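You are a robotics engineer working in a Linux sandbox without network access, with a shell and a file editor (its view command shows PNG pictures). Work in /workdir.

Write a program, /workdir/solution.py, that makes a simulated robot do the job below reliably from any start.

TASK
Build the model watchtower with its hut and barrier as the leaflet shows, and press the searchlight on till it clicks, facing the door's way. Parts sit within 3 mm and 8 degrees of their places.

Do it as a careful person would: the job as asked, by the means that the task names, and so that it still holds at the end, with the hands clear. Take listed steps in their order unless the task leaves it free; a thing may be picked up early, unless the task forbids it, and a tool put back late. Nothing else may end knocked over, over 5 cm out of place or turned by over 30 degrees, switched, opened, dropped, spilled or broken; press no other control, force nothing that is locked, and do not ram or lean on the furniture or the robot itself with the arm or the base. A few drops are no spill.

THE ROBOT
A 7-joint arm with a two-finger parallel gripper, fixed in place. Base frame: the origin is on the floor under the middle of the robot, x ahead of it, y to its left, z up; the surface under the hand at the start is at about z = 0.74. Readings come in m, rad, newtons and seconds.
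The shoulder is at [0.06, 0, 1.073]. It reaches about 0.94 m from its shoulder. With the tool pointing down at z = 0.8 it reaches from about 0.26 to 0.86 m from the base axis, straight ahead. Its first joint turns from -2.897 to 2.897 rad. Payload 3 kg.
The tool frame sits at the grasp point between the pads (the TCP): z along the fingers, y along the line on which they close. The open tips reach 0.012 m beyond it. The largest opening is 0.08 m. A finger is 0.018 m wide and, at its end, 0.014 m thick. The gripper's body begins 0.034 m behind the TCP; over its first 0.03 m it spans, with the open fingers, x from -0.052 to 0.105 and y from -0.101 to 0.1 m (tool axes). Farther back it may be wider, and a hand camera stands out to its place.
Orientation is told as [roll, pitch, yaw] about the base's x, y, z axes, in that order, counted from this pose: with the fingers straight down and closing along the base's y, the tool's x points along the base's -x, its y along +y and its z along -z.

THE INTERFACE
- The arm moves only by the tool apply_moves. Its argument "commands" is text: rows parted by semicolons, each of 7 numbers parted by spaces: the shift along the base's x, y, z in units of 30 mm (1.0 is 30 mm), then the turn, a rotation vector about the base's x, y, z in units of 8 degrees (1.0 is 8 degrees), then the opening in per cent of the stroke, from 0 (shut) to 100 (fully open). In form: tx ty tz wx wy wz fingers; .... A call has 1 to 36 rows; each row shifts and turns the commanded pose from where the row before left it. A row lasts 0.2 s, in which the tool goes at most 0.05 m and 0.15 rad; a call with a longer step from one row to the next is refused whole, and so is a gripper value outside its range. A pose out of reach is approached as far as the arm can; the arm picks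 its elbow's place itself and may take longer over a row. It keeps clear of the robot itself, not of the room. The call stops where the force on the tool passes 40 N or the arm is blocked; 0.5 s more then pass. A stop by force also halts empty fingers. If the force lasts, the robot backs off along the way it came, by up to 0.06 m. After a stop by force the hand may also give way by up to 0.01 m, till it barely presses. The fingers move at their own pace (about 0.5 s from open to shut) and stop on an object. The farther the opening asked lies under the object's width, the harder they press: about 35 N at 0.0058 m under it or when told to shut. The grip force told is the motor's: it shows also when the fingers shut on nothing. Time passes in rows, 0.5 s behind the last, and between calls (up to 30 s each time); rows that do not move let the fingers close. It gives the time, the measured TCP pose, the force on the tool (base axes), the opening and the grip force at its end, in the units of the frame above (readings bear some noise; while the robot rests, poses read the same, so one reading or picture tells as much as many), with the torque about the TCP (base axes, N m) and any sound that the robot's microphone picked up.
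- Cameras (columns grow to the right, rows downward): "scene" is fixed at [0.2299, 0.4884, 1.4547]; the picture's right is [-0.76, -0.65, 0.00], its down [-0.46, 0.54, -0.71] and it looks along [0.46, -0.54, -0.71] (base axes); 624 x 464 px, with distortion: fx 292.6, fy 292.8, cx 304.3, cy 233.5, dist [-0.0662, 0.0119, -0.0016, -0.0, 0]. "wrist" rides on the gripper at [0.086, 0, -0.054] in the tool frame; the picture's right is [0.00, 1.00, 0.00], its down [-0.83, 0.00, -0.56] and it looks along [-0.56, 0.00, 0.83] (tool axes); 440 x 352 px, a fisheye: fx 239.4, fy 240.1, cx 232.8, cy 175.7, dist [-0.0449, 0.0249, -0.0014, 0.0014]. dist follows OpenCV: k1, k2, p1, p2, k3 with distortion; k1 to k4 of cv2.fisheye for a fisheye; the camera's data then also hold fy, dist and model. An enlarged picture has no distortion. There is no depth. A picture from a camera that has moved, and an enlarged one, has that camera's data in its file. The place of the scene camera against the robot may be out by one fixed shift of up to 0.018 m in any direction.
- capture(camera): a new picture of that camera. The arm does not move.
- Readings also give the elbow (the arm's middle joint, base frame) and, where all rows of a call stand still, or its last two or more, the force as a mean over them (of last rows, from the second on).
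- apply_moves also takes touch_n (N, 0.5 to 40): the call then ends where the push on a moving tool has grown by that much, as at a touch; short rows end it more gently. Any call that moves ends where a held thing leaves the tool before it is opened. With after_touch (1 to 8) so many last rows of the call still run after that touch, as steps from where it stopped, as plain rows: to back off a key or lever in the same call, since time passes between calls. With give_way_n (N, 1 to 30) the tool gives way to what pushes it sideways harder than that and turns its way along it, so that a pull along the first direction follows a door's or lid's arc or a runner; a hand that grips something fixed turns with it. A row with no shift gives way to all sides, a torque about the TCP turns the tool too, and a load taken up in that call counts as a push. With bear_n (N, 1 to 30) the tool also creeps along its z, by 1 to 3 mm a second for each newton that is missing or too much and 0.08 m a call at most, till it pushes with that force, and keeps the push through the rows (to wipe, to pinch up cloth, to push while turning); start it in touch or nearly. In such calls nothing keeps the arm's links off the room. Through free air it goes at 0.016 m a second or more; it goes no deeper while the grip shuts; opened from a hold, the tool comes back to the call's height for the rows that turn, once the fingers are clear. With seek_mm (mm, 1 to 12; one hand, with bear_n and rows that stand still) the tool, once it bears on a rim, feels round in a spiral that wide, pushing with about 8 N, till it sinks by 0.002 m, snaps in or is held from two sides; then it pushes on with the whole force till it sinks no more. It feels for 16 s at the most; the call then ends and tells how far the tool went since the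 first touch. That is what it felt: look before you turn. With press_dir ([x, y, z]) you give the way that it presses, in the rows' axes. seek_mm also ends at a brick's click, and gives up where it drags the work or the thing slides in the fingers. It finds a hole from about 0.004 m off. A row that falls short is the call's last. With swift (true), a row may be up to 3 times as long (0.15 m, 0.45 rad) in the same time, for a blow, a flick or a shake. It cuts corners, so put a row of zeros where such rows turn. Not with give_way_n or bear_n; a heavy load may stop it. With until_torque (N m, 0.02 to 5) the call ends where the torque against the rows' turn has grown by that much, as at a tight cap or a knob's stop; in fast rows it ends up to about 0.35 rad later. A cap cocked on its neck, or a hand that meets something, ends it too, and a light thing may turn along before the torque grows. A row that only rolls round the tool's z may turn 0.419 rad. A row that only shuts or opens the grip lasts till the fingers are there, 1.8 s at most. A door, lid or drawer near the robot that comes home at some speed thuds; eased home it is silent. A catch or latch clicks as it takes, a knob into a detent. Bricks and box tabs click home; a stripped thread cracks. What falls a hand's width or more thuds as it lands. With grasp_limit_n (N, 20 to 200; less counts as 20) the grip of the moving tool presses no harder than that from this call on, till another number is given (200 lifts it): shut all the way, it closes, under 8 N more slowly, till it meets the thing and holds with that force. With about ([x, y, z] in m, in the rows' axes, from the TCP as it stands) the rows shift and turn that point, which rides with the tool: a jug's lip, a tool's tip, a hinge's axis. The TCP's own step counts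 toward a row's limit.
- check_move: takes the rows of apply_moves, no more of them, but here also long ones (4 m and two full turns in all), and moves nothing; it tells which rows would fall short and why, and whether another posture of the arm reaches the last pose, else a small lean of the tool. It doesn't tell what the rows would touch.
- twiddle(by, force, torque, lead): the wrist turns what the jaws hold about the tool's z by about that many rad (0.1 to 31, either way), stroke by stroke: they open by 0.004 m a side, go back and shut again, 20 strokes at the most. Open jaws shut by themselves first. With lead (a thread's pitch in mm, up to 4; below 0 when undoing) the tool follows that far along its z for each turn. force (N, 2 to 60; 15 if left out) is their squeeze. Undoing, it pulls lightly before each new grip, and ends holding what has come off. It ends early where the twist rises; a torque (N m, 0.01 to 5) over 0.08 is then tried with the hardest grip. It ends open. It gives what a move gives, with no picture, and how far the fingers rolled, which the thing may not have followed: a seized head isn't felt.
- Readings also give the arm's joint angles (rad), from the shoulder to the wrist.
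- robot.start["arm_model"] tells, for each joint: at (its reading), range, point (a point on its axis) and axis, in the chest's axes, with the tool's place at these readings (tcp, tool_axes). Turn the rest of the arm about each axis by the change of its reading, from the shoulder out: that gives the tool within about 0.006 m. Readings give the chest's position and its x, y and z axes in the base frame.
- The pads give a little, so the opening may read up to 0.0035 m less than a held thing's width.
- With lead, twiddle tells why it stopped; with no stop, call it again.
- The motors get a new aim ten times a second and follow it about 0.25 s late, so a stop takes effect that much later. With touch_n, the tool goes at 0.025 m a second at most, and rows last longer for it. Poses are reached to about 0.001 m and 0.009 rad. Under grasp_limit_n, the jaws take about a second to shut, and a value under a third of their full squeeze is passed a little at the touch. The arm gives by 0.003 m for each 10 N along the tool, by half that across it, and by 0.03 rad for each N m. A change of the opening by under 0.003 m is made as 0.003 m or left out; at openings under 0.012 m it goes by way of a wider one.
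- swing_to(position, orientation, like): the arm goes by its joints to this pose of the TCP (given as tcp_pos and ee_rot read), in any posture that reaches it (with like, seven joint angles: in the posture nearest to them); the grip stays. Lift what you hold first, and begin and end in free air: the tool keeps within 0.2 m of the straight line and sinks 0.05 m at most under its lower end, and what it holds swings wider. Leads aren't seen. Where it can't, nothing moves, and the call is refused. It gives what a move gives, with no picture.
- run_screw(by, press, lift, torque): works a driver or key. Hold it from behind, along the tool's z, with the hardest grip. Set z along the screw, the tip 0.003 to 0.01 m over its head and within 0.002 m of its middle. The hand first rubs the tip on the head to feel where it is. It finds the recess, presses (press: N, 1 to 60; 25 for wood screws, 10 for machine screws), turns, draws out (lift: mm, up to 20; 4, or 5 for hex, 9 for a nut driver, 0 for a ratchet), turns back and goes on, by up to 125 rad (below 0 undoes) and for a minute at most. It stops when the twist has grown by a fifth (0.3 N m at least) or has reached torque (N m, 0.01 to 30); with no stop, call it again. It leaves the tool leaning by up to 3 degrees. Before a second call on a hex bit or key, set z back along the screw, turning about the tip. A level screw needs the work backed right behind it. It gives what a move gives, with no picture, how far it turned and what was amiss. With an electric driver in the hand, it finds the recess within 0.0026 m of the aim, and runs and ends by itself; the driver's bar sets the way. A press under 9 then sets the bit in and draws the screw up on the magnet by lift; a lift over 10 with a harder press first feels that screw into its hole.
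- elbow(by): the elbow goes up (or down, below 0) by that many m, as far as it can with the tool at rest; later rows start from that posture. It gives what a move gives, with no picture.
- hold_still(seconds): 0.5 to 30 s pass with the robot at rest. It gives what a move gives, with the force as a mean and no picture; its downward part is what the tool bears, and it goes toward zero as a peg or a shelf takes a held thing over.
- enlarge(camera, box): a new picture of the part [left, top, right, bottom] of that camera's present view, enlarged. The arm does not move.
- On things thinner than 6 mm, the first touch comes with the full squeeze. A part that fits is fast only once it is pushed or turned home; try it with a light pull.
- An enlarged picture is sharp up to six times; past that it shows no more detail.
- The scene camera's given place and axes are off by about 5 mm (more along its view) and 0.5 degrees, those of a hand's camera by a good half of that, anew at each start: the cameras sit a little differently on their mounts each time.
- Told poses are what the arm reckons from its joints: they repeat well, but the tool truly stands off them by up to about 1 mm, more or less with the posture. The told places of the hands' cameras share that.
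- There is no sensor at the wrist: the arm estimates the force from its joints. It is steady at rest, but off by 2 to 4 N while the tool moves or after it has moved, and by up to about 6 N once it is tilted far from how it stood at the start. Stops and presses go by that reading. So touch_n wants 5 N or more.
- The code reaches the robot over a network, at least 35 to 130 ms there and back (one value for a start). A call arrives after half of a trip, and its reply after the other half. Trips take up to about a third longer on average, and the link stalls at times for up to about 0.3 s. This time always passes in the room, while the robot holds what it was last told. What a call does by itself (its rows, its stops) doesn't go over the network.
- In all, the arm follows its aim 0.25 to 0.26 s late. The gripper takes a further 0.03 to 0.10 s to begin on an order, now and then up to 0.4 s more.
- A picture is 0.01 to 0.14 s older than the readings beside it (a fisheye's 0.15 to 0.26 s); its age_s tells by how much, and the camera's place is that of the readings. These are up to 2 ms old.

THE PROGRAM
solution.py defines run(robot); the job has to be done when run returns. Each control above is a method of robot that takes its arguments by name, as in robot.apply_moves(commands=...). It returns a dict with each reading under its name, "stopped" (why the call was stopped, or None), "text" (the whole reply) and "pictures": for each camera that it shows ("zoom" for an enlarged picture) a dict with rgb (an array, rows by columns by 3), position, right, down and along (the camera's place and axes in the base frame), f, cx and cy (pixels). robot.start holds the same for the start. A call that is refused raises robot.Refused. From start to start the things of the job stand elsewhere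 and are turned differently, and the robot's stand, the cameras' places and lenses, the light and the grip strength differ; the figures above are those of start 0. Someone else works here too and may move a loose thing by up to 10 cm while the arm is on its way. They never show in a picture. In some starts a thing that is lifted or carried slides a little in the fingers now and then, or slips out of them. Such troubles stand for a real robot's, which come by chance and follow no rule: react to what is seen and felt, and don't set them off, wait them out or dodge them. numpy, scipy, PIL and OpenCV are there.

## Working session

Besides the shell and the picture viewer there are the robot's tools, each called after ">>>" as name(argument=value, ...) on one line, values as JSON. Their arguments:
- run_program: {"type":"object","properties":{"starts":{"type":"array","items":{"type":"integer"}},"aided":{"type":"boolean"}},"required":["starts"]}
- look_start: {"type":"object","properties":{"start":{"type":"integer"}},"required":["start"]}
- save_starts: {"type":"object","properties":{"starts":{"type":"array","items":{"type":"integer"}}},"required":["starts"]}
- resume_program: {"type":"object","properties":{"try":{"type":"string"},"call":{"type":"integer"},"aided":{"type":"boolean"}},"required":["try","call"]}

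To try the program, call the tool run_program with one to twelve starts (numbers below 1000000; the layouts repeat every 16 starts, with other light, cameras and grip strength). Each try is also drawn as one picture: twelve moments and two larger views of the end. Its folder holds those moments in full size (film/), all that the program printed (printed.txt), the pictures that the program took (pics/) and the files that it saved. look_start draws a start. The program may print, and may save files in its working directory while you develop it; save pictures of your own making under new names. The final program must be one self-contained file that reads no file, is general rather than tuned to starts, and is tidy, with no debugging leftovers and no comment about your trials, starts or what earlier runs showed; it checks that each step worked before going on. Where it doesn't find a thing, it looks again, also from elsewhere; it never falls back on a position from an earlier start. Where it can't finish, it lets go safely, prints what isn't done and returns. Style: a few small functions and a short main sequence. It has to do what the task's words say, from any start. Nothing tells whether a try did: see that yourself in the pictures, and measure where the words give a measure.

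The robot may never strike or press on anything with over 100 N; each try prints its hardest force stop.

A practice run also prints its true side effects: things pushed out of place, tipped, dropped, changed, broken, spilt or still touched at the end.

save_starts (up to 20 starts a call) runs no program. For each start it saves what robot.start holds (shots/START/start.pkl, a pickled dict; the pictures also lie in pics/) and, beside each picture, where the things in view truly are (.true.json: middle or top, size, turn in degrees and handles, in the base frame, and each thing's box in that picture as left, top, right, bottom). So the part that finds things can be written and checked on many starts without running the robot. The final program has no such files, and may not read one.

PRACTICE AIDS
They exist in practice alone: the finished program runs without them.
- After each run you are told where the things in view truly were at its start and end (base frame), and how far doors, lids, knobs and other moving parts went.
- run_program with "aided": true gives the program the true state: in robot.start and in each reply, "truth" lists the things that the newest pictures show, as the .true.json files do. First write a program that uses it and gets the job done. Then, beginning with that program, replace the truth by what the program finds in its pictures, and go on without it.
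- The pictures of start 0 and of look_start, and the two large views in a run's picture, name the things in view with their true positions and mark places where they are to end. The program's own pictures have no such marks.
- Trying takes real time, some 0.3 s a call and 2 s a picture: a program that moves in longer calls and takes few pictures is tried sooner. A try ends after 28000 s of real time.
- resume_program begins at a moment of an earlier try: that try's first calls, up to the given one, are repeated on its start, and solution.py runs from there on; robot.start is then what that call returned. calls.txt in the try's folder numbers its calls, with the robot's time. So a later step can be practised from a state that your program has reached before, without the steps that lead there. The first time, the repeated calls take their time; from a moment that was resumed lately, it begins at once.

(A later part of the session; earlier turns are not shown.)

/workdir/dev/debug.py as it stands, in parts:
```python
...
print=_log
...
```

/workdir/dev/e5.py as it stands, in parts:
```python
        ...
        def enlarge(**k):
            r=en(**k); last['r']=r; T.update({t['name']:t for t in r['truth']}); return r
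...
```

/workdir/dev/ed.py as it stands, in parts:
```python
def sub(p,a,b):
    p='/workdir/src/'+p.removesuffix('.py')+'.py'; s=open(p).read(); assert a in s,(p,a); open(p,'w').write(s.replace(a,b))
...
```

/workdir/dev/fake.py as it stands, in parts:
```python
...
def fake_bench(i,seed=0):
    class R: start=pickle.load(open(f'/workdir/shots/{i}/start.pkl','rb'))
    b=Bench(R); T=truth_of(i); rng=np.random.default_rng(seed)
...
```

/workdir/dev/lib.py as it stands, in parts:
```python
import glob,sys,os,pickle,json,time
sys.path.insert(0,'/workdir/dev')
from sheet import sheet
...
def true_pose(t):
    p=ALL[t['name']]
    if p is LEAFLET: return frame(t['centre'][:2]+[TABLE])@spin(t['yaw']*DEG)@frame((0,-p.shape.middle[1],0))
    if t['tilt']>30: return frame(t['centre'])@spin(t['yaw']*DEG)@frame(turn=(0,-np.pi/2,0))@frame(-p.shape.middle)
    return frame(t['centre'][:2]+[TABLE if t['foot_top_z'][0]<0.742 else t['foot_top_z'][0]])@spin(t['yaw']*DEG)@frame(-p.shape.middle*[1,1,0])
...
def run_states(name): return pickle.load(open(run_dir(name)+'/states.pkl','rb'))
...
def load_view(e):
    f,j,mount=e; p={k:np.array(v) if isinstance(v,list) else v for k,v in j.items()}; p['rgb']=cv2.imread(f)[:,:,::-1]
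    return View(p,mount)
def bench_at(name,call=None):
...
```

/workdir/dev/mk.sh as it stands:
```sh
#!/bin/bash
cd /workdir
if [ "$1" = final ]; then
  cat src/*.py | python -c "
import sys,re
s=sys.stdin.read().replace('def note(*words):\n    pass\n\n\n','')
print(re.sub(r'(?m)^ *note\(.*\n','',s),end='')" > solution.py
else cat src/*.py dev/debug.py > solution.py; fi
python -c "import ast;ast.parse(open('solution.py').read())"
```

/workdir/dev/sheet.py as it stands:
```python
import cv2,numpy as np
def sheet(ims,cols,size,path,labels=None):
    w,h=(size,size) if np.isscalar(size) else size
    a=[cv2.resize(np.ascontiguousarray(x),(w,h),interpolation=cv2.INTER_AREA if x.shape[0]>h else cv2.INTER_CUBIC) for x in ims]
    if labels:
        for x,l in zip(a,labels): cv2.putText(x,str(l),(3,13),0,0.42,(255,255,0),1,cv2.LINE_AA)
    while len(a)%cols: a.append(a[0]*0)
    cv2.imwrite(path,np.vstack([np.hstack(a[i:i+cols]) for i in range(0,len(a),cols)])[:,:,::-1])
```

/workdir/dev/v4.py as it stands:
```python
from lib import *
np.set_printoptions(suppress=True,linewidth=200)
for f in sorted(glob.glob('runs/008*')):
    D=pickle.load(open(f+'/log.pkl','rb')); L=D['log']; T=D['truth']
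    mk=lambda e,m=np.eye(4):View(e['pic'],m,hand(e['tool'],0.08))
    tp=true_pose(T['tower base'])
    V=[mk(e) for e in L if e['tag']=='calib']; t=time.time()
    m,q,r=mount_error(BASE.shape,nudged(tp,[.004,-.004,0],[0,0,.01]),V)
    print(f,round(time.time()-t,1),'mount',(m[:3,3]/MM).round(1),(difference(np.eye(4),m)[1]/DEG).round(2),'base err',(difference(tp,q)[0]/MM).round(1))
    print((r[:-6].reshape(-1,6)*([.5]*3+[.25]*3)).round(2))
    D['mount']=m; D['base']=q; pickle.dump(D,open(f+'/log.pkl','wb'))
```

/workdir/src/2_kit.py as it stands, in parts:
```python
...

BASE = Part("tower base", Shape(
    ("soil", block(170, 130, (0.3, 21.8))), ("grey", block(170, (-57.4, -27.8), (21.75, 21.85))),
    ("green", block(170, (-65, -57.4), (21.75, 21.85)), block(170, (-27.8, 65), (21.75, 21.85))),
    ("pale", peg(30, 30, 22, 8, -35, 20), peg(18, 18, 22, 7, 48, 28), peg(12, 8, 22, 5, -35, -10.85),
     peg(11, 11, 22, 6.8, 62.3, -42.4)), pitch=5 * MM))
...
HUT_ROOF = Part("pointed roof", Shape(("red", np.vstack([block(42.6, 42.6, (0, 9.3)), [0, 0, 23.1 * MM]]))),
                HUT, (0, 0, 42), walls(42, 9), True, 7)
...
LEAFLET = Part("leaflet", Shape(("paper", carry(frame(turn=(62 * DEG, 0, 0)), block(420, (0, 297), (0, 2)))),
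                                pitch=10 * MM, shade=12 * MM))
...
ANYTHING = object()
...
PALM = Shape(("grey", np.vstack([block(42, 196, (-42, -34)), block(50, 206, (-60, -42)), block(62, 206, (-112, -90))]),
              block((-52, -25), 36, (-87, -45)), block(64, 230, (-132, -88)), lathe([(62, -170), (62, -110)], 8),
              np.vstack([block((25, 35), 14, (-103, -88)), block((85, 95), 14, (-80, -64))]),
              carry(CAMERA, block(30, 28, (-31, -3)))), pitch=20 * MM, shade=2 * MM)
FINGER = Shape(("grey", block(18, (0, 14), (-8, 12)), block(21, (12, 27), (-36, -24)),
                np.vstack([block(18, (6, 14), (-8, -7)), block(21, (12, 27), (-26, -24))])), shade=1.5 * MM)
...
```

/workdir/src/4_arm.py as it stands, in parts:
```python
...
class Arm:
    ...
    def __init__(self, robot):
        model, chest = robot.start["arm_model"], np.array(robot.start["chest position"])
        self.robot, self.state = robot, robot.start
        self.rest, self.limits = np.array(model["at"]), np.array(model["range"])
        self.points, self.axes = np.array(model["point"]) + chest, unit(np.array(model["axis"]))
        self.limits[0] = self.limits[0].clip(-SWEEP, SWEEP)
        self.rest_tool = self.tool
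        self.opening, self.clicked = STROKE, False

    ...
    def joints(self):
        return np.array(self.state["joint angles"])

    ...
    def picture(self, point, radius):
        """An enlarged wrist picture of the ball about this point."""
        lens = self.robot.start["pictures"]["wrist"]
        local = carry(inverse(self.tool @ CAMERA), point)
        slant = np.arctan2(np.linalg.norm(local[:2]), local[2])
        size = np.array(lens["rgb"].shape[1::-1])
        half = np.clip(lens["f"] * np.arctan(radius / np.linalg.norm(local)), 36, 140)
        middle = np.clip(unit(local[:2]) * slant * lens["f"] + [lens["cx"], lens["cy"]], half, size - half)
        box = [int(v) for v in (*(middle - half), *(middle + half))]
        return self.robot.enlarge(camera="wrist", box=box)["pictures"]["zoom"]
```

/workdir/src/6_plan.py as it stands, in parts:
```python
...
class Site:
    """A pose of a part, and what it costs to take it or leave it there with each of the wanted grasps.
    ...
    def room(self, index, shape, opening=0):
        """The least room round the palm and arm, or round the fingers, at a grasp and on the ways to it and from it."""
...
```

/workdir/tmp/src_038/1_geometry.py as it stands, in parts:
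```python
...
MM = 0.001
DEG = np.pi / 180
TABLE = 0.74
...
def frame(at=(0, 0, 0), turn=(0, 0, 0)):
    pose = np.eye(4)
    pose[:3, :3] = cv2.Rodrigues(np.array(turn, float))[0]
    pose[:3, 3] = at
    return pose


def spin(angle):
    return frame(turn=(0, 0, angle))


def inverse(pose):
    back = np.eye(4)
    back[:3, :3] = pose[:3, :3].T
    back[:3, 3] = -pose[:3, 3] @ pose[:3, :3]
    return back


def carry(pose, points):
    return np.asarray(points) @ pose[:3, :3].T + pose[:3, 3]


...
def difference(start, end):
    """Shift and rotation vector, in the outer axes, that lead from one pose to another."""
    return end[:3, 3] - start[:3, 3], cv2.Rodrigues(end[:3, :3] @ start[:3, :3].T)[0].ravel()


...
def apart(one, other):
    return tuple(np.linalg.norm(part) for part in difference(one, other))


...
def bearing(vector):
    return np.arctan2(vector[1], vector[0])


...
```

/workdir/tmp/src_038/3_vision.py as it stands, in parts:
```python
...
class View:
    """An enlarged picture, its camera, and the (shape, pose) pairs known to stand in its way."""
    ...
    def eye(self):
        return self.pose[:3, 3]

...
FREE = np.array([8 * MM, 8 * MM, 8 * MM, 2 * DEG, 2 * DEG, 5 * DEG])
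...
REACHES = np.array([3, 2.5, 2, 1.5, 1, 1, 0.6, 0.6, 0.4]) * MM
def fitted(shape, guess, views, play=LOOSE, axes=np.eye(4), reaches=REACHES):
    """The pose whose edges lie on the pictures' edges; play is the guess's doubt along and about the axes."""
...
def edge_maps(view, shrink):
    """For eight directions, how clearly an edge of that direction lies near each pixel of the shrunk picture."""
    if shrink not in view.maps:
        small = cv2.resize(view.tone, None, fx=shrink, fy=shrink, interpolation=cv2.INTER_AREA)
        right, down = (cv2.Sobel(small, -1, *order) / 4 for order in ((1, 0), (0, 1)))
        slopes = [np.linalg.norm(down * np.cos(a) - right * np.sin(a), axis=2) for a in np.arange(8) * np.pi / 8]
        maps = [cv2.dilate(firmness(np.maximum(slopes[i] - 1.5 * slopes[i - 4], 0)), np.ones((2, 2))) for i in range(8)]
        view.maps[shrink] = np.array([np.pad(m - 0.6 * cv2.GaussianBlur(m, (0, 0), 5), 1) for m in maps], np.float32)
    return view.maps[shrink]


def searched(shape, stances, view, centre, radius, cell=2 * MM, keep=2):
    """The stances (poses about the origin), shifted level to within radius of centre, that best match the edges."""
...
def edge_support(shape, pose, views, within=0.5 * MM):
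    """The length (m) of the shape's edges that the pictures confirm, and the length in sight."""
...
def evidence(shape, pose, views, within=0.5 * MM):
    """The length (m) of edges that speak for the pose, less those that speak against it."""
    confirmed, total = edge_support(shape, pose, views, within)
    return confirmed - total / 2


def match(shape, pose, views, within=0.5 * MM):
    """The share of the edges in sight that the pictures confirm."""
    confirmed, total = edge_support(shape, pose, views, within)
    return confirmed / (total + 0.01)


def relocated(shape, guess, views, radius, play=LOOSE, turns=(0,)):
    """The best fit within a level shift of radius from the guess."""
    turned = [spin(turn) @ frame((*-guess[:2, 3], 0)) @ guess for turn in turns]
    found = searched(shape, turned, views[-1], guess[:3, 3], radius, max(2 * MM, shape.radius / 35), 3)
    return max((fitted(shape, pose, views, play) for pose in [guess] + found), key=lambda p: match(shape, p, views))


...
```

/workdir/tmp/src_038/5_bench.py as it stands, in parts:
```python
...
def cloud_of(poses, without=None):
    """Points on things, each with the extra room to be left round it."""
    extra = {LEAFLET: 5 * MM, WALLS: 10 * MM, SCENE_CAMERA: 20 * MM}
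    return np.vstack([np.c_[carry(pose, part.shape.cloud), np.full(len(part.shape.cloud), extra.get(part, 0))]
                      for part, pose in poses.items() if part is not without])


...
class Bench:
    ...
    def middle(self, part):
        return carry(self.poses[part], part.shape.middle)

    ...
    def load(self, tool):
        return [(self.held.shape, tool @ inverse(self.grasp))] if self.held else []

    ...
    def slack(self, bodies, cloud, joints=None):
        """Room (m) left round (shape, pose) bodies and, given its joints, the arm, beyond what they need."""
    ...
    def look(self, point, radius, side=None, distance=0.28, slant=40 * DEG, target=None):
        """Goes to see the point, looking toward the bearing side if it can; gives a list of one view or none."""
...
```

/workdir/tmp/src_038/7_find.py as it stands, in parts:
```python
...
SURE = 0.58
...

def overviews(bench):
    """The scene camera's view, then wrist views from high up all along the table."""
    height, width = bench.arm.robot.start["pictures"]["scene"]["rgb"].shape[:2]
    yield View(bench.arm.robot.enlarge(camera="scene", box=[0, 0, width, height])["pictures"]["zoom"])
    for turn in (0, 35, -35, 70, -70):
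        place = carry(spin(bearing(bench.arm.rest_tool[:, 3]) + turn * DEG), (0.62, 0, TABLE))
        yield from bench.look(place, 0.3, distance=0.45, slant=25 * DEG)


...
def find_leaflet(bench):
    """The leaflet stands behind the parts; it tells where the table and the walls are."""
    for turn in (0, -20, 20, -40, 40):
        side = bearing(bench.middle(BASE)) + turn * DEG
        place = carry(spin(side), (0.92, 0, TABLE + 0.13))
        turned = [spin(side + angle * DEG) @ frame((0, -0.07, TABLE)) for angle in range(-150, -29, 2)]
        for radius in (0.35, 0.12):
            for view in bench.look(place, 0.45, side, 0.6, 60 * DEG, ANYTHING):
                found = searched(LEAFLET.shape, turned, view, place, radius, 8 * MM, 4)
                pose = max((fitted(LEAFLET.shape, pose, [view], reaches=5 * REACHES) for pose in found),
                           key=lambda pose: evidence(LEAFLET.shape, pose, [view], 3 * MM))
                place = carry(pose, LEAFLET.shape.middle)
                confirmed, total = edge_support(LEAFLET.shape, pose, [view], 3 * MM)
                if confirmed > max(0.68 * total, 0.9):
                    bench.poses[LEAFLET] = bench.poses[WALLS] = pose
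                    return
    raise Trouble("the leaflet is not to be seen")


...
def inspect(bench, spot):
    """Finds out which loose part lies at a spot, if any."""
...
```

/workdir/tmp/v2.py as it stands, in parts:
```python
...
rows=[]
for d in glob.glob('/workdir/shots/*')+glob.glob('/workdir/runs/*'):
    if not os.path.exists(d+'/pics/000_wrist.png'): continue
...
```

```bash
cd /workdir; python -c "
import cv2,numpy as np
print(np.median(cv2.imread('shots/230/pics/000_wrist.png')))"
cat > tmp/v3.py <<'E'
import sys; sys.path.insert(0,'/workdir/dev')
from lib import *
def scene_view(d):
    p=pickle.load(open(d+'/start.pkl','rb'))['pictures']['scene']
    K=np.array([[p['f'],0,p['cx']],[0,p['fy'],p['cy']],[0,0,1]]); K2=K.copy(); K2[1,1]=K2[0,0]
    q=dict(p); q['rgb']=cv2.undistort(p['rgb'],K,np.array(p['dist']),None,K2)
    return View(q)
for n in [230]+list(range(400,460)):
    d='/workdir/shots/%d'%n; v=scene_view(d)
    T={t['name']:t for c in ('scene','wrist') for t in json.load(open(f'{d}/pics/000_{c}.true.json'))['things']}
    if 'leaflet' not in T or 'tower base' not in T: print(n,'not in view',list(T)); continue
    true=true_pose(T['leaflet']); base=np.array(T['tower base']['centre']); out=None; log=[]
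    for turn in (0,-20,20,-40,40):
        side=bearing(base)+turn*DEG
        place = carry(spin(side), (0.92, 0, TABLE + 0.13))
        turned = [spin(side + angle * DEG) @ frame((0, -0.07, TABLE)) for angle in range(-150, -29, 2)]
        for radius in (0.35,0.12):
            found = searched(LEAFLET.shape, turned, v, place, radius, 8 * MM, 4)
            pose = max((fitted(LEAFLET.shape, pose, [v], reaches=5 * REACHES) for pose in found), key=lambda pose: evidence(LEAFLET.shape, pose, [v], 3 * MM))
            place = carry(pose, LEAFLET.shape.middle)
            c,t = edge_support(LEAFLET.shape, pose, [v], 3 * MM); log.append('%.2f/%.2f e%.0f'%(c,t,apart(pose,true)[0]*1e3))
            if c>max(0.68*t,0.9): out=pose; break
        if out is not None: break
    print(n,n%16,None if out is None else (np.round(difference(true,out)[0]*1e3),np.round(difference(true,out)[1]/DEG,1)),log[-3:])
E
OMP_NUM_THREADS=1 python tmp/v3.py
```

```text
255.0
230 not in view ['tower base', 'door storey', 'slit storey', 'window storey', 'tower ledge', 'lookout cabin', 'railed roof', 'door stair', 'sentry hut', 'pointed roof', 'striped barrier', 'searchlight']
400 not in view ['tower base', 'door storey', 'slit storey', 'window storey', 'tower ledge', 'lookout cabin', 'railed roof', 'door stair', 'sentry hut', 'pointed roof', 'striped barrier', 'searchlight']
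401 not in view ['tower base', 'door storey', 'slit storey', 'window storey', 'tower ledge', 'lookout cabin', 'railed roof', 'door stair', 'sentry hut', 'pointed roof', 'striped barrier', 'searchlight']
402 not in view ['tower base', 'door storey', 'slit storey', 'window storey', 'tower ledge', 'lookout cabin', 'railed roof', 'door stair', 'sentry hut', 'pointed roof', 'striped barrier', 'searchlight']
403 not in view ['tower base', 'door storey', 'slit storey', 'window storey', 'tower ledge', 'lookout cabin', 'railed roof', 'door stair', 'sentry hut', 'pointed roof', 'striped barrier', 'searchlight']
404 not in view ['tower base', 'door storey', 'slit storey', 'window storey', 'tower ledge', 'lookout cabin', 'railed roof', 'door stair', 'sentry hut', 'pointed roof', 'striped barrier', 'searchlight']
405 not in view ['tower base', 'door storey', 'slit storey', 'window storey', 'tower ledge', 'lookout cabin', 'railed roof', 'door stair', 'sentry hut', 'pointed roof', 'striped barrier', 'searchlight']
406 not in view ['tower base', 'door storey', 'slit storey', 'window storey', 'tower ledge', 'lookout cabin', 'railed roof', 'door stair', 'sentry hut', 'pointed roof', 'striped barrier', 'searchlight']
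407 not in view ['tower base', 'door storey', 'slit storey', 'window storey', 'tower ledge', 'lookout cabin', 'railed roof', 'door stair', 'sentry hut', 'pointed roof', 'striped barrier', 'searchlight']
408 not in view ['tower base', 'door storey', 'slit storey', 'window storey', 'tower ledge', 'lookout cabin', 'railed roof', 'door stair', 'sentry hut', 'pointed roof', 'striped barrier', 'searchlight']
409 not in view ['tower base', 'door storey', 'slit storey', 'window storey', 'tower ledge', 'lookout cabin', 'railed roof', 'door stair', 'sentry hut', 'pointed roof', 'striped barrier', 'searchlight']
410 not in view ['tower base', 'door storey', 'slit storey', 'window storey', 'tower ledge', 'lookout cabin', 'railed roof', 'door stair', 'sentry hut', 'pointed roof', 'striped barrier', 'searchlight']
411 not in view ['tower base', 'door storey', 'slit storey', 'window storey', 'tower ledge', 'lookout cabin', 'railed roof', 'door stair', 'sentry hut', 'pointed roof', 'striped barrier', 'searchlight']
412 not in view ['tower base', 'door storey', 'slit storey', 'window storey', 'tower ledge', 'lookout cabin', 'railed roof', 'door stair', 'sentry hut', 'pointed roof', 'striped barrier', 'searchlight']
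413 not in view ['tower base', 'door storey', 'slit storey', 'window storey', 'tower ledge', 'lookout cabin', 'railed roof', 'door stair', 'sentry hut', 'pointed roof', 'striped barrier', 'searchlight']
414 not in view ['tower base', 'door storey', 'slit storey', 'window storey', 'tower ledge', 'lookout cabin', 'railed roof', 'door stair', 'sentry hut', 'pointed roof', 'striped barrier', 'searchlight']
415 not in view ['tower base', 'door storey', 'slit storey', 'window storey', 'tower ledge', 'lookout cabin', 'railed roof', 'door stair', 'sentry hut', 'pointed roof', 'striped barrier', 'searchlight']
416 not in view ['tower base', 'door storey', 'slit storey', 'window storey', 'tower ledge', 'lookout cabin', 'railed roof', 'door stair', 'sentry hut', 'pointed roof', 'striped barrier', 'searchlight']
417 not in view ['tower base', 'door storey', 'slit storey', 'window storey', 'tower ledge', 'lookout cabin', 'railed roof', 'door stair', 'sentry hut', 'pointed roof', 'striped barrier', 'searchlight']
418 not in view ['tower base', 'door storey', 'slit storey', 'window storey', 'tower ledge', 'lookout cabin', 'railed roof', 'door stair', 'sentry hut', 'pointed roof', 'striped barrier', 'searchlight']
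419 not in view ['tower base', 'door storey', 'slit storey', 'window storey', 'tower ledge', 'lookout cabin', 'railed roof', 'door stair', 'sentry hut', 'pointed roof', 'striped barrier', 'searchlight']
420 not in view ['tower base', 'door storey', 'slit storey', 'window storey', 'tower ledge', 'lookout cabin', 'railed roof', 'door stair', 'sentry hut', 'pointed roof', 'striped barrier', 'searchlight']
421 not in view ['tower base', 'door storey', 'slit storey', 'window storey', 'tower ledge', 'lookout cabin', 'railed roof', 'door stair', 'sentry hut', 'pointed roof', 'striped barrier', 'searchlight']
422 not in view ['tower base', 'door storey', 'slit storey', 'window storey', 'tower ledge', 'lookout cabin', 'railed roof', 'door stair', 'sentry hut', 'pointed roof', 'striped barrier', 'searchlight']
423 not in view ['tower base', 'door storey', 'slit storey', 'window storey', 'tower ledge', 'lookout cabin', 'railed roof', 'door stair', 'sentry hut', 'pointed roof', 'striped barrier', 'searchlight']
424 not in view ['tower base', 'door storey', 'slit storey', 'window storey', 'tower ledge', 'lookout cabin', 'railed roof', 'door stair', 'sentry hut', 'pointed roof', 'striped barrier', 'searchlight']
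425 not in view ['tower base', 'door storey', 'slit storey', 'window storey', 'tower ledge', 'lookout cabin', 'railed roof', 'door stair', 'sentry hut', 'pointed roof', 'striped barrier', 'searchlight']
426 not in view ['tower base', 'door storey', 'slit storey', 'window storey', 'tower ledge', 'lookout cabin', 'railed roof', 'door stair', 'sentry hut', 'pointed roof', 'striped barrier', 'searchlight']
427 not in view ['tower base', 'door storey', 'slit storey', 'window storey', 'tower ledge', 'lookout cabin', 'railed roof', 'door stair', 'sentry hut', 'pointed roof', 'striped barrier', 'searchlight']
428 not in view ['tower base', 'door storey', 'slit storey', 'window storey', 'tower ledge', 'lookout cabin', 'railed roof', 'door stair', 'sentry hut', 'pointed roof', 'striped barrier', 'searchlight']
429 not in view ['tower base', 'door storey', 'slit storey', 'window storey', 'tower ledge', 'lookout cabin', 'railed roof', 'door stair', 'sentry hut', 'pointed roof', 'striped barrier', 'searchlight']
430 not in view ['tower base', 'door storey', 'slit storey', 'window storey', 'tower ledge', 'lookout cabin', 'railed roof', 'door stair', 'sentry hut', 'pointed roof', 'striped barrier', 'searchlight']
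431 not in view ['tower base', 'door storey', 'slit storey', 'window storey', 'tower ledge', 'lookout cabin', 'railed roof', 'door stair', 'sentry hut', 'pointed roof', 'striped barrier', 'searchlight']
432 not in view ['tower base', 'door storey', 'slit storey', 'window storey', 'tower ledge', 'lookout cabin', 'railed roof', 'door stair', 'sentry hut', 'pointed roof', 'striped barrier', 'searchlight']
433 not in view ['tower base', 'door storey', 'slit storey', 'window storey', 'tower ledge', 'lookout cabin', 'railed roof', 'door stair', 'sentry hut', 'pointed roof', 'striped barrier', 'searchlight']
434 not in view ['tower base', 'door storey', 'slit storey', 'window storey', 'tower ledge', 'lookout cabin', 'railed roof', 'door stair', 'sentry hut', 'pointed roof', 'striped barrier', 'searchlight']
435 not in view ['tower base', 'door storey', 'slit storey', 'window storey', 'tower ledge', 'lookout cabin', 'railed roof', 'door stair', 'sentry hut', 'pointed roof', 'striped barrier', 'searchlight']
436 not in view ['tower base', 'door storey', 'slit storey', 'window storey', 'tower ledge', 'lookout cabin', 'railed roof', 'door stair', 'sentry hut', 'pointed roof', 'striped barrier', 'searchlight']
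437 not in view ['tower base', 'door storey', 'slit storey', 'window storey', 'tower ledge', 'lookout cabin', 'railed roof', 'door stair', 'sentry hut', 'pointed roof', 'striped barrier', 'searchlight']
438 not in view ['tower base', 'door storey', 'slit storey', 'window storey', 'tower ledge', 'lookout cabin', 'railed roof', 'door stair', 'sentry hut', 'pointed roof', 'striped barrier', 'searchlight']
439 not in view ['tower base', 'door storey', 'slit storey', 'window storey', 'tower ledge', 'lookout cabin', 'railed roof', 'door stair', 'sentry hut', 'pointed roof', 'striped barrier', 'searchlight']
440 not in view ['tower base', 'door storey', 'slit storey', 'window storey', 'tower ledge', 'lookout cabin', 'railed roof', 'door stair', 'sentry hut', 'pointed roof', 'striped barrier', 'searchlight']
441 not in view ['tower base', 'door storey', 'slit storey', 'window storey', 'tower ledge', 'lookout cabin', 'railed roof', 'door stair', 'sentry hut', 'pointed roof', 'striped barrier', 'searchlight']
442 not in view ['tower base', 'door storey', 'slit storey', 'window storey', 'tower ledge', 'lookout cabin', 'railed roof', 'door stair', 'sentry hut', 'pointed roof', 'striped barrier', 'searchlight']
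443 not in view ['tower base', 'door storey', 'slit storey', 'window storey', 'tower ledge', 'lookout cabin', 'railed roof', 'door stair', 'sentry hut', 'pointed roof', 'striped barrier', 'searchlight']
444 not in view ['tower base', 'door storey', 'slit storey', 'window storey', 'tower ledge', 'lookout cabin', 'railed roof', 'door stair', 'sentry hut', 'pointed roof', 'striped barrier', 'searchlight']
445 not in view ['tower base', 'door storey', 'slit storey', 'window storey', 'tower ledge', 'lookout cabin', 'railed roof', 'door stair', 'sentry hut', 'pointed roof', 'striped barrier', 'searchlight']
446 not in view ['tower base', 'door storey', 'slit storey', 'window storey', 'tower ledge', 'lookout cabin', 'railed roof', 'door stair', 'sentry hut', 'pointed roof', 'striped barrier', 'searchlight']
447 not in view ['tower base', 'door storey', 'slit storey', 'window storey', 'tower ledge', 'lookout cabin', 'railed roof', 'door stair', 'sentry hut', 'pointed roof', 'striped barrier', 'searchlight']
448 not in view ['tower base', 'door storey', 'slit storey', 'window storey', 'tower ledge', 'lookout cabin', 'railed roof', 'door stair', 'sentry hut', 'pointed roof', 'striped barrier', 'searchlight']
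449 not in view ['tower base', 'door storey', 'slit storey', 'window storey', 'tower ledge', 'lookout cabin', 'railed roof', 'door stair', 'sentry hut', 'pointed roof', 'striped barrier', 'searchlight']
450 not in view ['tower base', 'door storey', 'slit storey', 'window storey', 'tower ledge', 'lookout cabin', 'railed roof', 'door stair', 'sentry hut', 'pointed roof', 'striped barrier', 'searchlight']
451 not in view ['tower base', 'door storey', 'slit storey', 'window storey', 'tower ledge', 'lookout cabin', 'railed roof', 'door stair', 'sentry hut', 'pointed roof', 'striped barrier', 'searchlight']
452 not in view ['tower base', 'door storey', 'slit storey', 'window storey', 'tower ledge', 'lookout cabin', 'railed roof', 'door stair', 'sentry hut', 'pointed roof', 'striped barrier', 'searchlight']
453 not in view ['tower base', 'door storey', 'slit storey', 'window storey', 'tower ledge', 'lookout cabin', 'railed roof', 'door stair', 'sentry hut', 'pointed roof', 'striped barrier', 'searchlight']
454 not in view ['tower base', 'door storey', 'slit storey', 'window storey', 'tower ledge', 'lookout cabin', 'railed roof', 'door stair', 'sentry hut', 'pointed roof', 'striped barrier', 'searchlight']
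455 not in view ['tower base', 'door storey', 'slit storey', 'window storey', 'tower ledge', 'lookout cabin', 'railed roof', 'door stair', 'sentry hut', 'pointed roof', 'striped barrier', 'searchlight']
456 not in view ['tower base', 'door storey', 'slit storey', 'window storey', 'tower ledge', 'lookout cabin', 'railed roof', 'door stair', 'sentry hut', 'pointed roof', 'striped barrier', 'searchlight']
457 9 (array([-22.,   2.,   4.]), array([0.7, 0.6, 0.7])) ['1.65/1.94 e23']
458 not in view ['tower base', 'door storey', 'slit storey', 'window storey', 'tower ledge', 'lookout cabin', 'railed roof', 'door stair', 'sentry hut', 'pointed roof', 'striped barrier', 'searchlight']
459 not in view ['tower base', 'door storey', 'slit storey', 'window storey', 'tower ledge', 'lookout cabin', 'railed roof', 'door stair', 'sentry hut', 'pointed roof', 'striped barrier', 'searchlight']
```

```bash
cd /workdir; cat > tmp/v3.py <<'E'
import sys; sys.path.insert(0,'/workdir/dev')
from lib import *
for d in sorted(glob.glob('/workdir/runs/*')):
    name=os.path.basename(d)
    try:
        st=run_states(name); f=d+'/pics/001_zoom.png'; j=json.load(open(f[:-4]+'.json'))
    except Exception as e: continue
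    if abs(j['position'][2]-1.45)>0.3: continue
    v=load_view((f,j,np.eye(4)))
    S=list(st['states'].values()); P=[s['poses'] for s in S if 'leaflet' in s['poses']] or [S[-1]['poses']]
    true=P[0].get('leaflet'); base=P[0]['tower base'][:3,3]; out=None; log=[]
    for turn in (0,-20,20,-40,40):
        side=bearing(base)+turn*DEG
        place = carry(spin(side), (0.92, 0, TABLE + 0.13))
        turned = [spin(side + angle * DEG) @ frame((0, -0.07, TABLE)) for angle in range(-150, -29, 2)]
        for radius in (0.35,0.12):
            found = searched(LEAFLET.shape, turned, v, place, radius, 8 * MM, 4)
            pose = max((fitted(LEAFLET.shape, pose, [v], reaches=5 * REACHES) for pose in found), key=lambda pose: evidence(LEAFLET.shape, pose, [v], 3 * MM))
            place = carry(pose, LEAFLET.shape.middle)
            c,t = edge_support(LEAFLET.shape, pose, [v], 3 * MM); log.append('%.2f/%.2f'%(c,t))
            if c>max(0.68*t,0.9): out=pose; break
        if out is not None: break
    print(name,None if out is None else out[:3,3] if true is None else (np.round(difference(true,out)[0]*1e3),np.round(difference(true,out)[1][2]/DEG,1).item()),len(log),log[-1])
E
OMP_NUM_THREADS=1 python tmp/v3.py
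```

```text
028_start128 (array([ 0., 13.,  6.]), 0.9) 1 1.50/1.75
028_start130 (array([ 8., 17.,  2.]), -1.7) 1 1.58/2.20
028_start131 (array([15.,  0.,  3.]), 1.1) 1 1.42/1.62
028_start133 (array([ 6.,  0., -2.]), 1.3) 1 1.24/1.52
028_start134 (array([-6.,  1.,  0.]), 0.0) 1 1.52/1.87
028_start136 (array([-674.,  326.,   -2.]), 1.9) 10 1.15/1.65
028_start137 (array([14., -5., -1.]), 0.7) 2 1.31/1.75
028_start138 None 10 0.80/1.59
028_start140 (array([-1., -3.,  2.]), -0.2) 1 2.12/2.44
028_start141 None 10 1.01/2.07
034_start201 (array([ 27., -11.,  -0.]), 1.0) 1 1.29/1.69
034_start207 (array([23.,  5.,  0.]), 0.3) 1 1.72/2.25
038_start212 (array([18., 27., -0.]), -0.5) 1 1.60/2.02
038_start213 (array([ 9.,  2., -1.]), 0.4) 1 1.53/1.83
038_start214 (array([-16.,  -2.,  -1.]), 0.9) 1 1.46/1.63
038_start215 (array([ 2., 16.,  2.]), -0.2) 1 1.20/1.60
038_start216 (array([ 4.,  9., -1.]), -0.8) 1 1.36/1.73
038_start217 (array([-2., 25.,  4.]), 1.6) 1 1.46/1.66
038_start218 None 10 0.67/1.15
038_start219 (array([21.,  5., -0.]), 0.2) 1 1.22/1.73
038_start220 (array([-1., -4.,  1.]), 0.2) 1 1.56/2.12
038_start221 (array([-15.,  -1.,   3.]), -0.7) 1 1.45/1.86
038_start222 (array([21., 14., -1.]), 3.9) 1 1.52/2.01
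038_start223 (array([ 3., 13.,  3.]), 0.2) 1 1.75/1.89
046_start224 (array([26., 16., -0.]), -2.5) 1 1.07/1.45
046_start225 (array([-5.,  3., -0.]), -2.3) 1 1.44/2.06
046_start226 (array([14., -9.,  0.]), 0.4) 1 1.55/1.78
046_start227 None 10 0.59/1.91
046_start228 (array([ -3., -10.,  -2.]), 0.4) 1 1.72/2.00
046_start229 (array([11.,  1.,  3.]), -0.7) 1 1.47/1.64
046_start230 [0.85 0.35 0.74] 1 1.63/1.91
046_start231 (array([-4.,  5., -1.]), -1.9) 1 1.35/1.71
046_start232 (array([-2.,  1., -0.]), -0.9) 1 1.55/1.72
046_start233 (array([ 26., -21.,  -0.]), -0.3) 1 1.48/2.08
046_start234 (array([ -3., -13.,   3.]), -1.3) 1 1.80/2.01
046_start235 (array([ 3., 14., -2.]), 0.9) 1 1.49/1.68
```

```bash
cd /workdir; cp -r src tmp/src_046; python - <<'E'
s=open('tmp/v3.py').read()
s=s.replace("out=None; log=[]\n","out=None; log=[]\n    B=P[0]['tower base']; seen=relocated(BASE.shape,B,[v],0.04,FREE); v.pose=frame(B[:3,3]-seen[:3,3])@v.pose; mb=match(BASE.shape,B,[v],2*MM)\n").replace("len(log),log[-1])","len(log),log[-1],round(mb,2),(B[:3,3]-seen[:3,3])*1e3)")
open('tmp/v4.py','w').write(s)
E
OMP_NUM_THREADS=1 python tmp/v4.py
```

```text
028_start128 (array([12., 11.,  6.]), 0.8) 1 1.54/1.75 0.84 [ 7.77 -0.69 -9.27]
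028_start130 (array([6., 9., 3.]), -0.1) 1 1.92/2.20 0.86 [-0.89 -4.63 -6.14]
028_start131 (array([-7., -3.,  3.]), -0.0) 1 1.40/1.61 0.83 [ -7.55   8.81 -13.2 ]
028_start133 (array([-3., -0., -0.]), 0.8) 1 1.42/1.50 0.82 [-1.35  4.91 -7.18]
028_start134 (array([5., 4., 4.]), -1.2) 1 1.56/1.88 0.89 [-1.71  3.42  2.65]
028_start136 (array([-669.,  316.,   -2.]), 2.0) 10 1.20/1.70 0.84 [ 2.3  -4.78 -8.29]
028_start137 (array([-1.,  7.,  0.]), -0.4) 1 1.61/1.75 0.85 [  0.97   8.2  -12.69]
028_start138 None 10 0.79/1.64 0.84 [-14.36   0.87  -5.13]
028_start140 (array([-5.,  2.,  4.]), 0.6) 1 2.13/2.43 0.84 [ 1.19  3.98 -0.86]
028_start141 None 10 1.04/2.04 0.69 [ 12.19   3.84 -11.19]
034_start201 (array([ 3.,  2., -1.]), 0.0) 1 1.51/1.69 0.86 [ -5.85   8.23 -13.53]
034_start207 (array([ 7., -0.,  1.]), -0.3) 1 2.02/2.26 0.86 [ -4.84  -7.27 -16.04]
038_start212 (array([  8., -13.,  -1.]), -0.2) 1 1.69/2.01 0.81 [  9.93 -17.35 -24.91]
038_start213 (array([ 6.,  5., -1.]), 0.4) 1 1.53/1.83 0.9 [-4.4   3.21  0.95]
038_start214 (array([-4.,  5., -1.]), 1.0) 1 1.46/1.63 0.82 [10.17  5.25  1.93]
038_start215 (array([-1., -5., -1.]), -0.3) 1 1.26/1.60 0.83 [  2.7  -16.32  -7.5 ]
038_start216 (array([ 0., -0., -2.]), -1.2) 1 1.53/1.73 0.86 [  7.55 -10.11  -9.3 ]
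038_start217 (array([-8.,  4.,  3.]), -0.5) 1 1.58/1.64 0.82 [ 17.97  -1.35 -23.95]
038_start218 None 10 0.73/1.37 0.88 [ 7.55 -2.55 -5.11]
038_start219 (array([-4.,  4., -1.]), 0.1) 1 1.58/1.74 0.81 [-15.04  -3.23 -12.82]
038_start220 (array([12.,  2., -1.]), 0.2) 1 1.64/2.13 0.87 [ 6.13  5.22 -9.74]
038_start221 None 10 0.70/1.98 0.91 [ 5.    1.32 -1.61]
038_start222 (array([10.,  9.,  0.]), 1.7) 1 1.75/1.99 0.82 [  6.22   8.36 -12.17]
038_start223 (array([0., 1., 2.]), 0.2) 1 1.75/1.89 0.86 [ -1.39 -12.01  -2.38]
046_start224 (array([ 2.,  3., -2.]), 0.3) 2 1.09/1.48 0.75 [ -7.65  -3.96 -10.84]
046_start225 None 10 0.56/1.16 0.89 [-7.33 11.3  -9.44]
046_start226 (array([-5., -3., -2.]), 0.4) 1 1.62/1.78 0.87 [-16.63   7.46  -5.45]
046_start227 None 10 0.95/2.13 0.84 [ 8.19  3.31 -5.01]
046_start228 (array([ 5., -5., -3.]), 1.0) 1 1.73/2.00 0.71 [14.54 11.13 -6.  ]
046_start229 (array([-3.,  0., -1.]), -0.2) 1 1.52/1.64 0.85 [-9.8  -4.22 -8.43]
046_start230 [0.84 0.35 0.74] 1 1.64/1.91 0.9 [-10.55   5.06   0.65]
046_start231 (array([-7.,  6., -1.]), -0.2) 2 1.36/1.72 0.82 [ 1.32 -0.25 -2.42]
046_start232 (array([-1., -0.,  2.]), -0.1) 1 1.57/1.72 0.88 [ 6.56 -2.49 -3.51]
046_start233 (array([ 2., -4.,  3.]), -0.4) 1 1.83/2.09 0.89 [  8.09  -6.13 -11.45]
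046_start234 (array([-2., -1., -1.]), -0.8) 1 1.83/2.01 0.85 [ 7.05 10.03 -9.25]
046_start235 (array([-8.,  5., -1.]), -0.7) 1 1.65/1.67 0.7 [  4.49   2.26 -10.9 ]/workdir/src/3_vision.py:156: RuntimeWarning: divide by zero encountered in divide
  columns, rows = ((a / z * focal + middle).clip(0, count - 1).astype(np.int32)
```

```bash
cd /workdir; cat > tmp/e.py <<'E'
import sys; sys.path.insert(0,'/workdir/dev')
from ed import *
f='7_find.py'
import inspect; print(inspect.getsource(sub))
E
python tmp/e.py; cat tmp/s2.py; cat tmp/l3.py; ls runs/046_start224/film
```

```text
def sub(p,a,b):
    p='/workdir/src/'+p.removesuffix('.py')+'.py'; s=open(p).read(); assert a in s,(p,a); open(p,'w').write(s.replace(a,b))

import sys; sys.path.insert(0,'/workdir/dev'); sys.path.insert(0,'/workdir/tmp')
from sim import *
b,due,txt=perturb(int(sys.argv[1])); print(txt); p=b.poses[due]; print(p)
print('base frame',carry(inverse(b.poses[BASE]),b.middle(due)),'leaflet frame',carry(inverse(b.poses[LEAFLET]),b.middle(due)),'base',b.poses[BASE][:2,3], [q.name for q in b.built])
print({q.name:round(apart(x,p)[0],3) for q,x in b.poses.items() if apart(x,p)[0]<.22})
src=source_at(b,due,p); print('usable',usable(src))
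src=Site(b,due,p,cloud_of(b.obstacles,due))
idx=np.flatnonzero(src.strain<np.inf); print(len(idx))
R=[(min(src.room(i,PALM),src.room(i,FINGER,src.grasps.spans[i]+.006)),src.room(i,PALM),b.slack([],src.cloud,src.joints[i]),i) for i in idx[::max(1,len(idx)//300)]]
for r,pm,a,i in sorted(R)[-5:]: print('%.1f palm %.1f arm %.1f'%(r/MM,pm/MM,a/MM),src.grasps.tools[i,:3,3]/MM,src.tools[i,:3,2])
import sys; sys.path.insert(0,'/workdir/dev')
from lib import *
import lib
def fp(bench,part):
    things=cloud_of({o:p for o,p in bench.poses.items() if o not in (part,WALLS,SCENE_CAMERA)})
    grid=np.array([(x,y,-0.01) for x in np.arange(-.2,.21,.02) for y in np.arange(-.2,.21,.02)])
    for tile in sorted(bench.tiles(bench.middle(BASE)),key=lambda t:abs(np.hypot(*t[:2])-.55))[:4]:
        places=tile+grid; places=places[bench.on_table(places,.11)]
        rooms=cdist(places[:,:2],things[::5,:2]).min(1,initial=1); places=places[rooms>.06]; rooms=rooms[rooms>.06]
        merits=np.minimum(rooms,.14)-.6*np.abs(np.hypot(*places[:,:2].T)-.58)
        for _ in range(3):
            if len(places) and merits.max()>-1:
                place=places[merits.argmax()]; merits[np.linalg.norm(places-place,axis=1)<.08]=-1; yield place
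lib.free_places=fp
def show(c): return c and '%s g%s z%s x%s goal%s up%.1f j1 %.1f/%.1f j3 %.1f/%.1f'%('FINAL' if c.final else 'DRAG' if c.dragged else 'TIP' if c.tipped else 'STOP',(c.grasp[:3,3]/MM).round(1),c.grasp[:3,2].round(1),c.grasp[:3,0].round(1),c.goal[:2,3],c.goal[2,2],c.postures[0][0],c.postures[1][0],c.postures[0][2],c.postures[1][2])
if __name__=='__main__':
  cases=[]
  for r in sorted(glob.glob('/workdir/runs/03[48]*')+glob.glob('/workdir/runs/028*')):
    c=[int(l.split()[0]) for l in open(r+'/log.txt') if ' plan searchlight' in l and 'DRAG' not in l]
    if c: cases.append((os.path.basename(r),c[0]))
  cases+=[('038_start221',442),('038_start215',418),('038_start215',498)]
  for run,call in cases[int(sys.argv[1])::2]:
    b=bench_at(run,call); b.surveys=1; out=[]
    for k in range(4):
        t=time.process_time(); c=next_carry(b,LAMP); print(run[4:] if k==0 else '        ','%.0fs'%(time.process_time()-t),show(c),flush=True)
        if not c or c.final or c.tipped: break
        b.poses[LAMP]=c.goal
00_0s.png
01_25s.png
02_42s.png
03_71s.png
04_99s.png
05_127s.png
06_150s.png
07_203s.png
08_260s.png
09_326s.png
10_388s.png
11_475s.png
```

```bash
cd /workdir; cat > tmp/e.py <<'E'
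import sys; sys.path.insert(0,'/workdir/dev')
from ed import *
f='7_find.py'
sub(f,'''def overviews(bench):
    """The scene camera's view, then wrist views from high up all along the table."""
    height, width = bench.arm.robot.start["pictures"]["scene"]["rgb"].shape[:2]
    yield View(bench.arm.robot.enlarge(camera="scene", box=[0, 0, width, height])["pictures"]["zoom"])
''','''def scene_view(bench):
    """The scene camera's view; if that shows the known base, with the camera's place set right by it."""
    height, width = bench.arm.robot.start["pictures"]["scene"]["rgb"].shape[:2]
    view = View(bench.arm.robot.enlarge(camera="scene", box=[0, 0, width, height])["pictures"]["zoom"])
    if BASE in bench.poses:
        seen = relocated(BASE.shape, bench.poses[BASE], [view], 0.04, FREE)
        if match(BASE.shape, seen, [view]) > SURE:
            view.pose = frame(difference(seen, bench.poses[BASE])[0]) @ view.pose
    return view


def overviews(bench):
    """The scene camera's view, then wrist views from high up all along the table."""
    yield scene_view(bench)
''')
sub(f,'''    for turn in (0, -20, 20, -40, 40):
        side = bearing(bench.middle(BASE)) + turn * DEG
''','''    for by_wrist, turn in itertools.product((True, False), (0, -20, 20, -40, 40)):
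        side = bearing(bench.middle(BASE)) + turn * DEG
''')
sub(f,'''            for view in bench.look(place, 0.45, side, 0.6, 60 * DEG, ANYTHING):
''','''            for view in bench.look(place, 0.45, side, 0.6, 60 * DEG, ANYTHING) if by_wrist else [scene_view(bench)]:
''')
sub(f,'''if confirmed > max(0.68 * total, 0.9):''','''if confirmed > max((0.68 if by_wrist else 0.75) * total, 0.9):''')
E
python tmp/e.py; grep -n -A4 "def difference" src/1_geometry.py; dev/mk.sh
cat > tmp/s4.py <<'E'
import sys; sys.path.insert(0,'/workdir/dev'); sys.path.insert(0,'/workdir/tmp')
from l3 import *
b=bench_at('046_start224',273); b.surveys=1; due=HUT_ROOF; p=b.poses[due]; print(p)
print('base frame',carry(inverse(b.poses[BASE]),b.middle(due))*1e3,'leaflet frame',carry(inverse(b.poses[LEAFLET]),b.middle(due))*1e3,'base',b.poses[BASE][:2,3], [q.name for q in b.built])
print({q.name:round(apart(x,p)[0],3) for q,x in b.poses.items() if apart(x,p)[0]<.22})
src=Site(b,due,p,cloud_of(b.obstacles,due))
idx=np.flatnonzero(src.strain<np.inf); print(len(idx))
R=[(min(src.room(i,PALM),src.room(i,FINGER,src.grasps.spans[i]+.006)),src.room(i,PALM),b.slack([],src.cloud,src.joints[i]),i) for i in idx[::max(1,len(idx)//600)]]
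for r,pm,a,i in sorted(R)[-8:]: print('%.1f palm %.1f arm %.1f'%(r/MM,pm/MM,a/MM),src.grasps.tools[i,:3,3]/MM,src.tools[i,:3,2],src.tools[i,:3,1])
E
OMP_NUM_THREADS=1 python tmp/s4.py
```

```text
65:def difference(start, end):
66-    """Shift and rotation vector, in the outer axes, that lead from one pose to another."""
67-    return end[:3, 3] - start[:3, 3], cv2.Rodrigues(end[:3, :3] @ start[:3, :3].T)[0].ravel()
68-
69-
[[ 0.67 -0.74  0.    0.79]
 [ 0.74  0.67 -0.    0.28]
 [-0.    0.    1.    0.74]
 [ 0.    0.    0.    1.  ]]
base frame [ 53.9  122.66  11.58] leaflet frame [ 22.96 -52.25  10.25] base [0.66 0.32] ['tower base', 'sentry hut', 'door storey']
{'tower base': np.float64(0.134), 'leaflet': np.float64(0.057), 'walls': np.float64(0.057), 'slit storey': np.float64(0.174), 'sentry hut': np.float64(0.097), 'door storey': np.float64(0.138), 'pointed roof': np.float64(0.0)}
556
-3.5 palm -3.5 arm 44.5 [ 0.   0.  16.5] [ 0.25 -0.23 -0.94] [-0.67 -0.74  0.  ]
-3.4 palm -3.4 arm 50.0 [ 0.   7.5 18. ] [ 0.13 -0.12 -0.98] [-0.67 -0.74  0.  ]
-3.0 palm -3.0 arm 50.0 [ 0.  10.5 15. ] [ 0.13 -0.12 -0.98] [-0.67 -0.74  0.  ]
-2.8 palm -2.8 arm 50.0 [ 0.  9. 15.] [ 0.13 -0.12 -0.98] [-0.67 -0.74  0.  ]
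-2.6 palm -2.6 arm 50.0 [ 0.  10.5 16.5] [ 0.13 -0.12 -0.98] [-0.67 -0.74  0.  ]
-2.4 palm -2.4 arm 50.0 [ 0.   9.  16.5] [ 0.13 -0.12 -0.98] [-0.67 -0.74  0.  ]
-2.3 palm -2.3 arm 50.0 [ 0.  9. 18.] [ 0.13 -0.12 -0.98] [-0.67 -0.74  0.  ]
-2.3 palm -2.3 arm 50.0 [ 0.  10.5 18. ] [ 0.13 -0.12 -0.98] [-0.67 -0.74  0.  ]
```

View /workdir/runs/046_start224/film/11_475s.png

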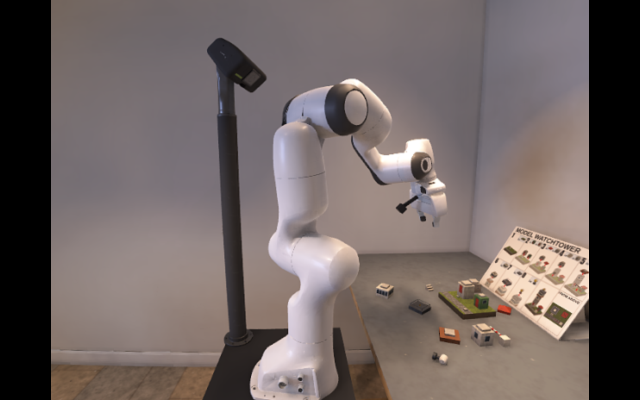

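>>> run_program(starts=[230])

```text
start 230: the program ran to its end; ended at 2708 s after 1200 calls; force stops 0; side effects: none; picture: runs/051_start230/film.png
truly, at the start (base frame, m): tower base middle [0.532, 0.448, 0.755], turned 105.0 degrees; door storey middle [0.65, 0.035, 0.77], turned 173.0 degrees; slit storey middle [0.676, 0.47, 0.763], turned 56.0 degrees; window storey middle [0.659, -0.054, 0.766], turned 13.0 degrees; tower ledge middle [0.74, 0.281, 0.751], turned -62.0 degrees; lookout cabin middle [0.648, 0.635, 0.762], turned 143.0 degrees; railed roof middle [0.788, 0.055, 0.752], turned 137.0 degrees; door stair middle [0.723, 0.569, 0.749], turned -100.0 degrees; sentry hut middle [0.523, 0.591, 0.764], turned 82.0 degrees; pointed roof middle [0.709, 0.372, 0.751], turned -121.0 degrees; striped barrier middle [0.619, 0.269, 0.752], turned 146.0 degrees; searchlight middle [0.458, 0.191, 0.75], turned 177.0 degrees
truly, at the end (base frame, m): tower base middle [0.532, 0.447, 0.755], turned 105.0 degrees; door storey middle [0.65, 0.035, 0.77], turned 173.0 degrees; slit storey middle [0.676, 0.47, 0.763], turned 56.0 degrees; window storey middle [0.659, -0.054, 0.766], turned 13.0 degrees; tower ledge middle [0.74, 0.281, 0.751], turned -62.0 degrees; lookout cabin middle [0.576, 0.072, 0.762], turned 97.0 degrees; railed roof middle [0.788, 0.055, 0.752], turned 137.0 degrees; door stair middle [0.56, 0.64, 0.749], turned -135.0 degrees; sentry hut middle [0.492, 0.486, 0.786], turned 105.0 degrees; pointed roof middle [0.709, 0.372, 0.751], turned -121.0 degrees; striped barrier middle [0.619, 0.269, 0.752], turned 146.0 degrees; searchlight middle [0.458, 0.191, 0.75], turned 177.0 degrees
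cpu 1164 built 1 ['stop:cabin', 'drag:stair', 'drag:stair', 'drag:stair', 'EXC SystemError: dev calls']
```

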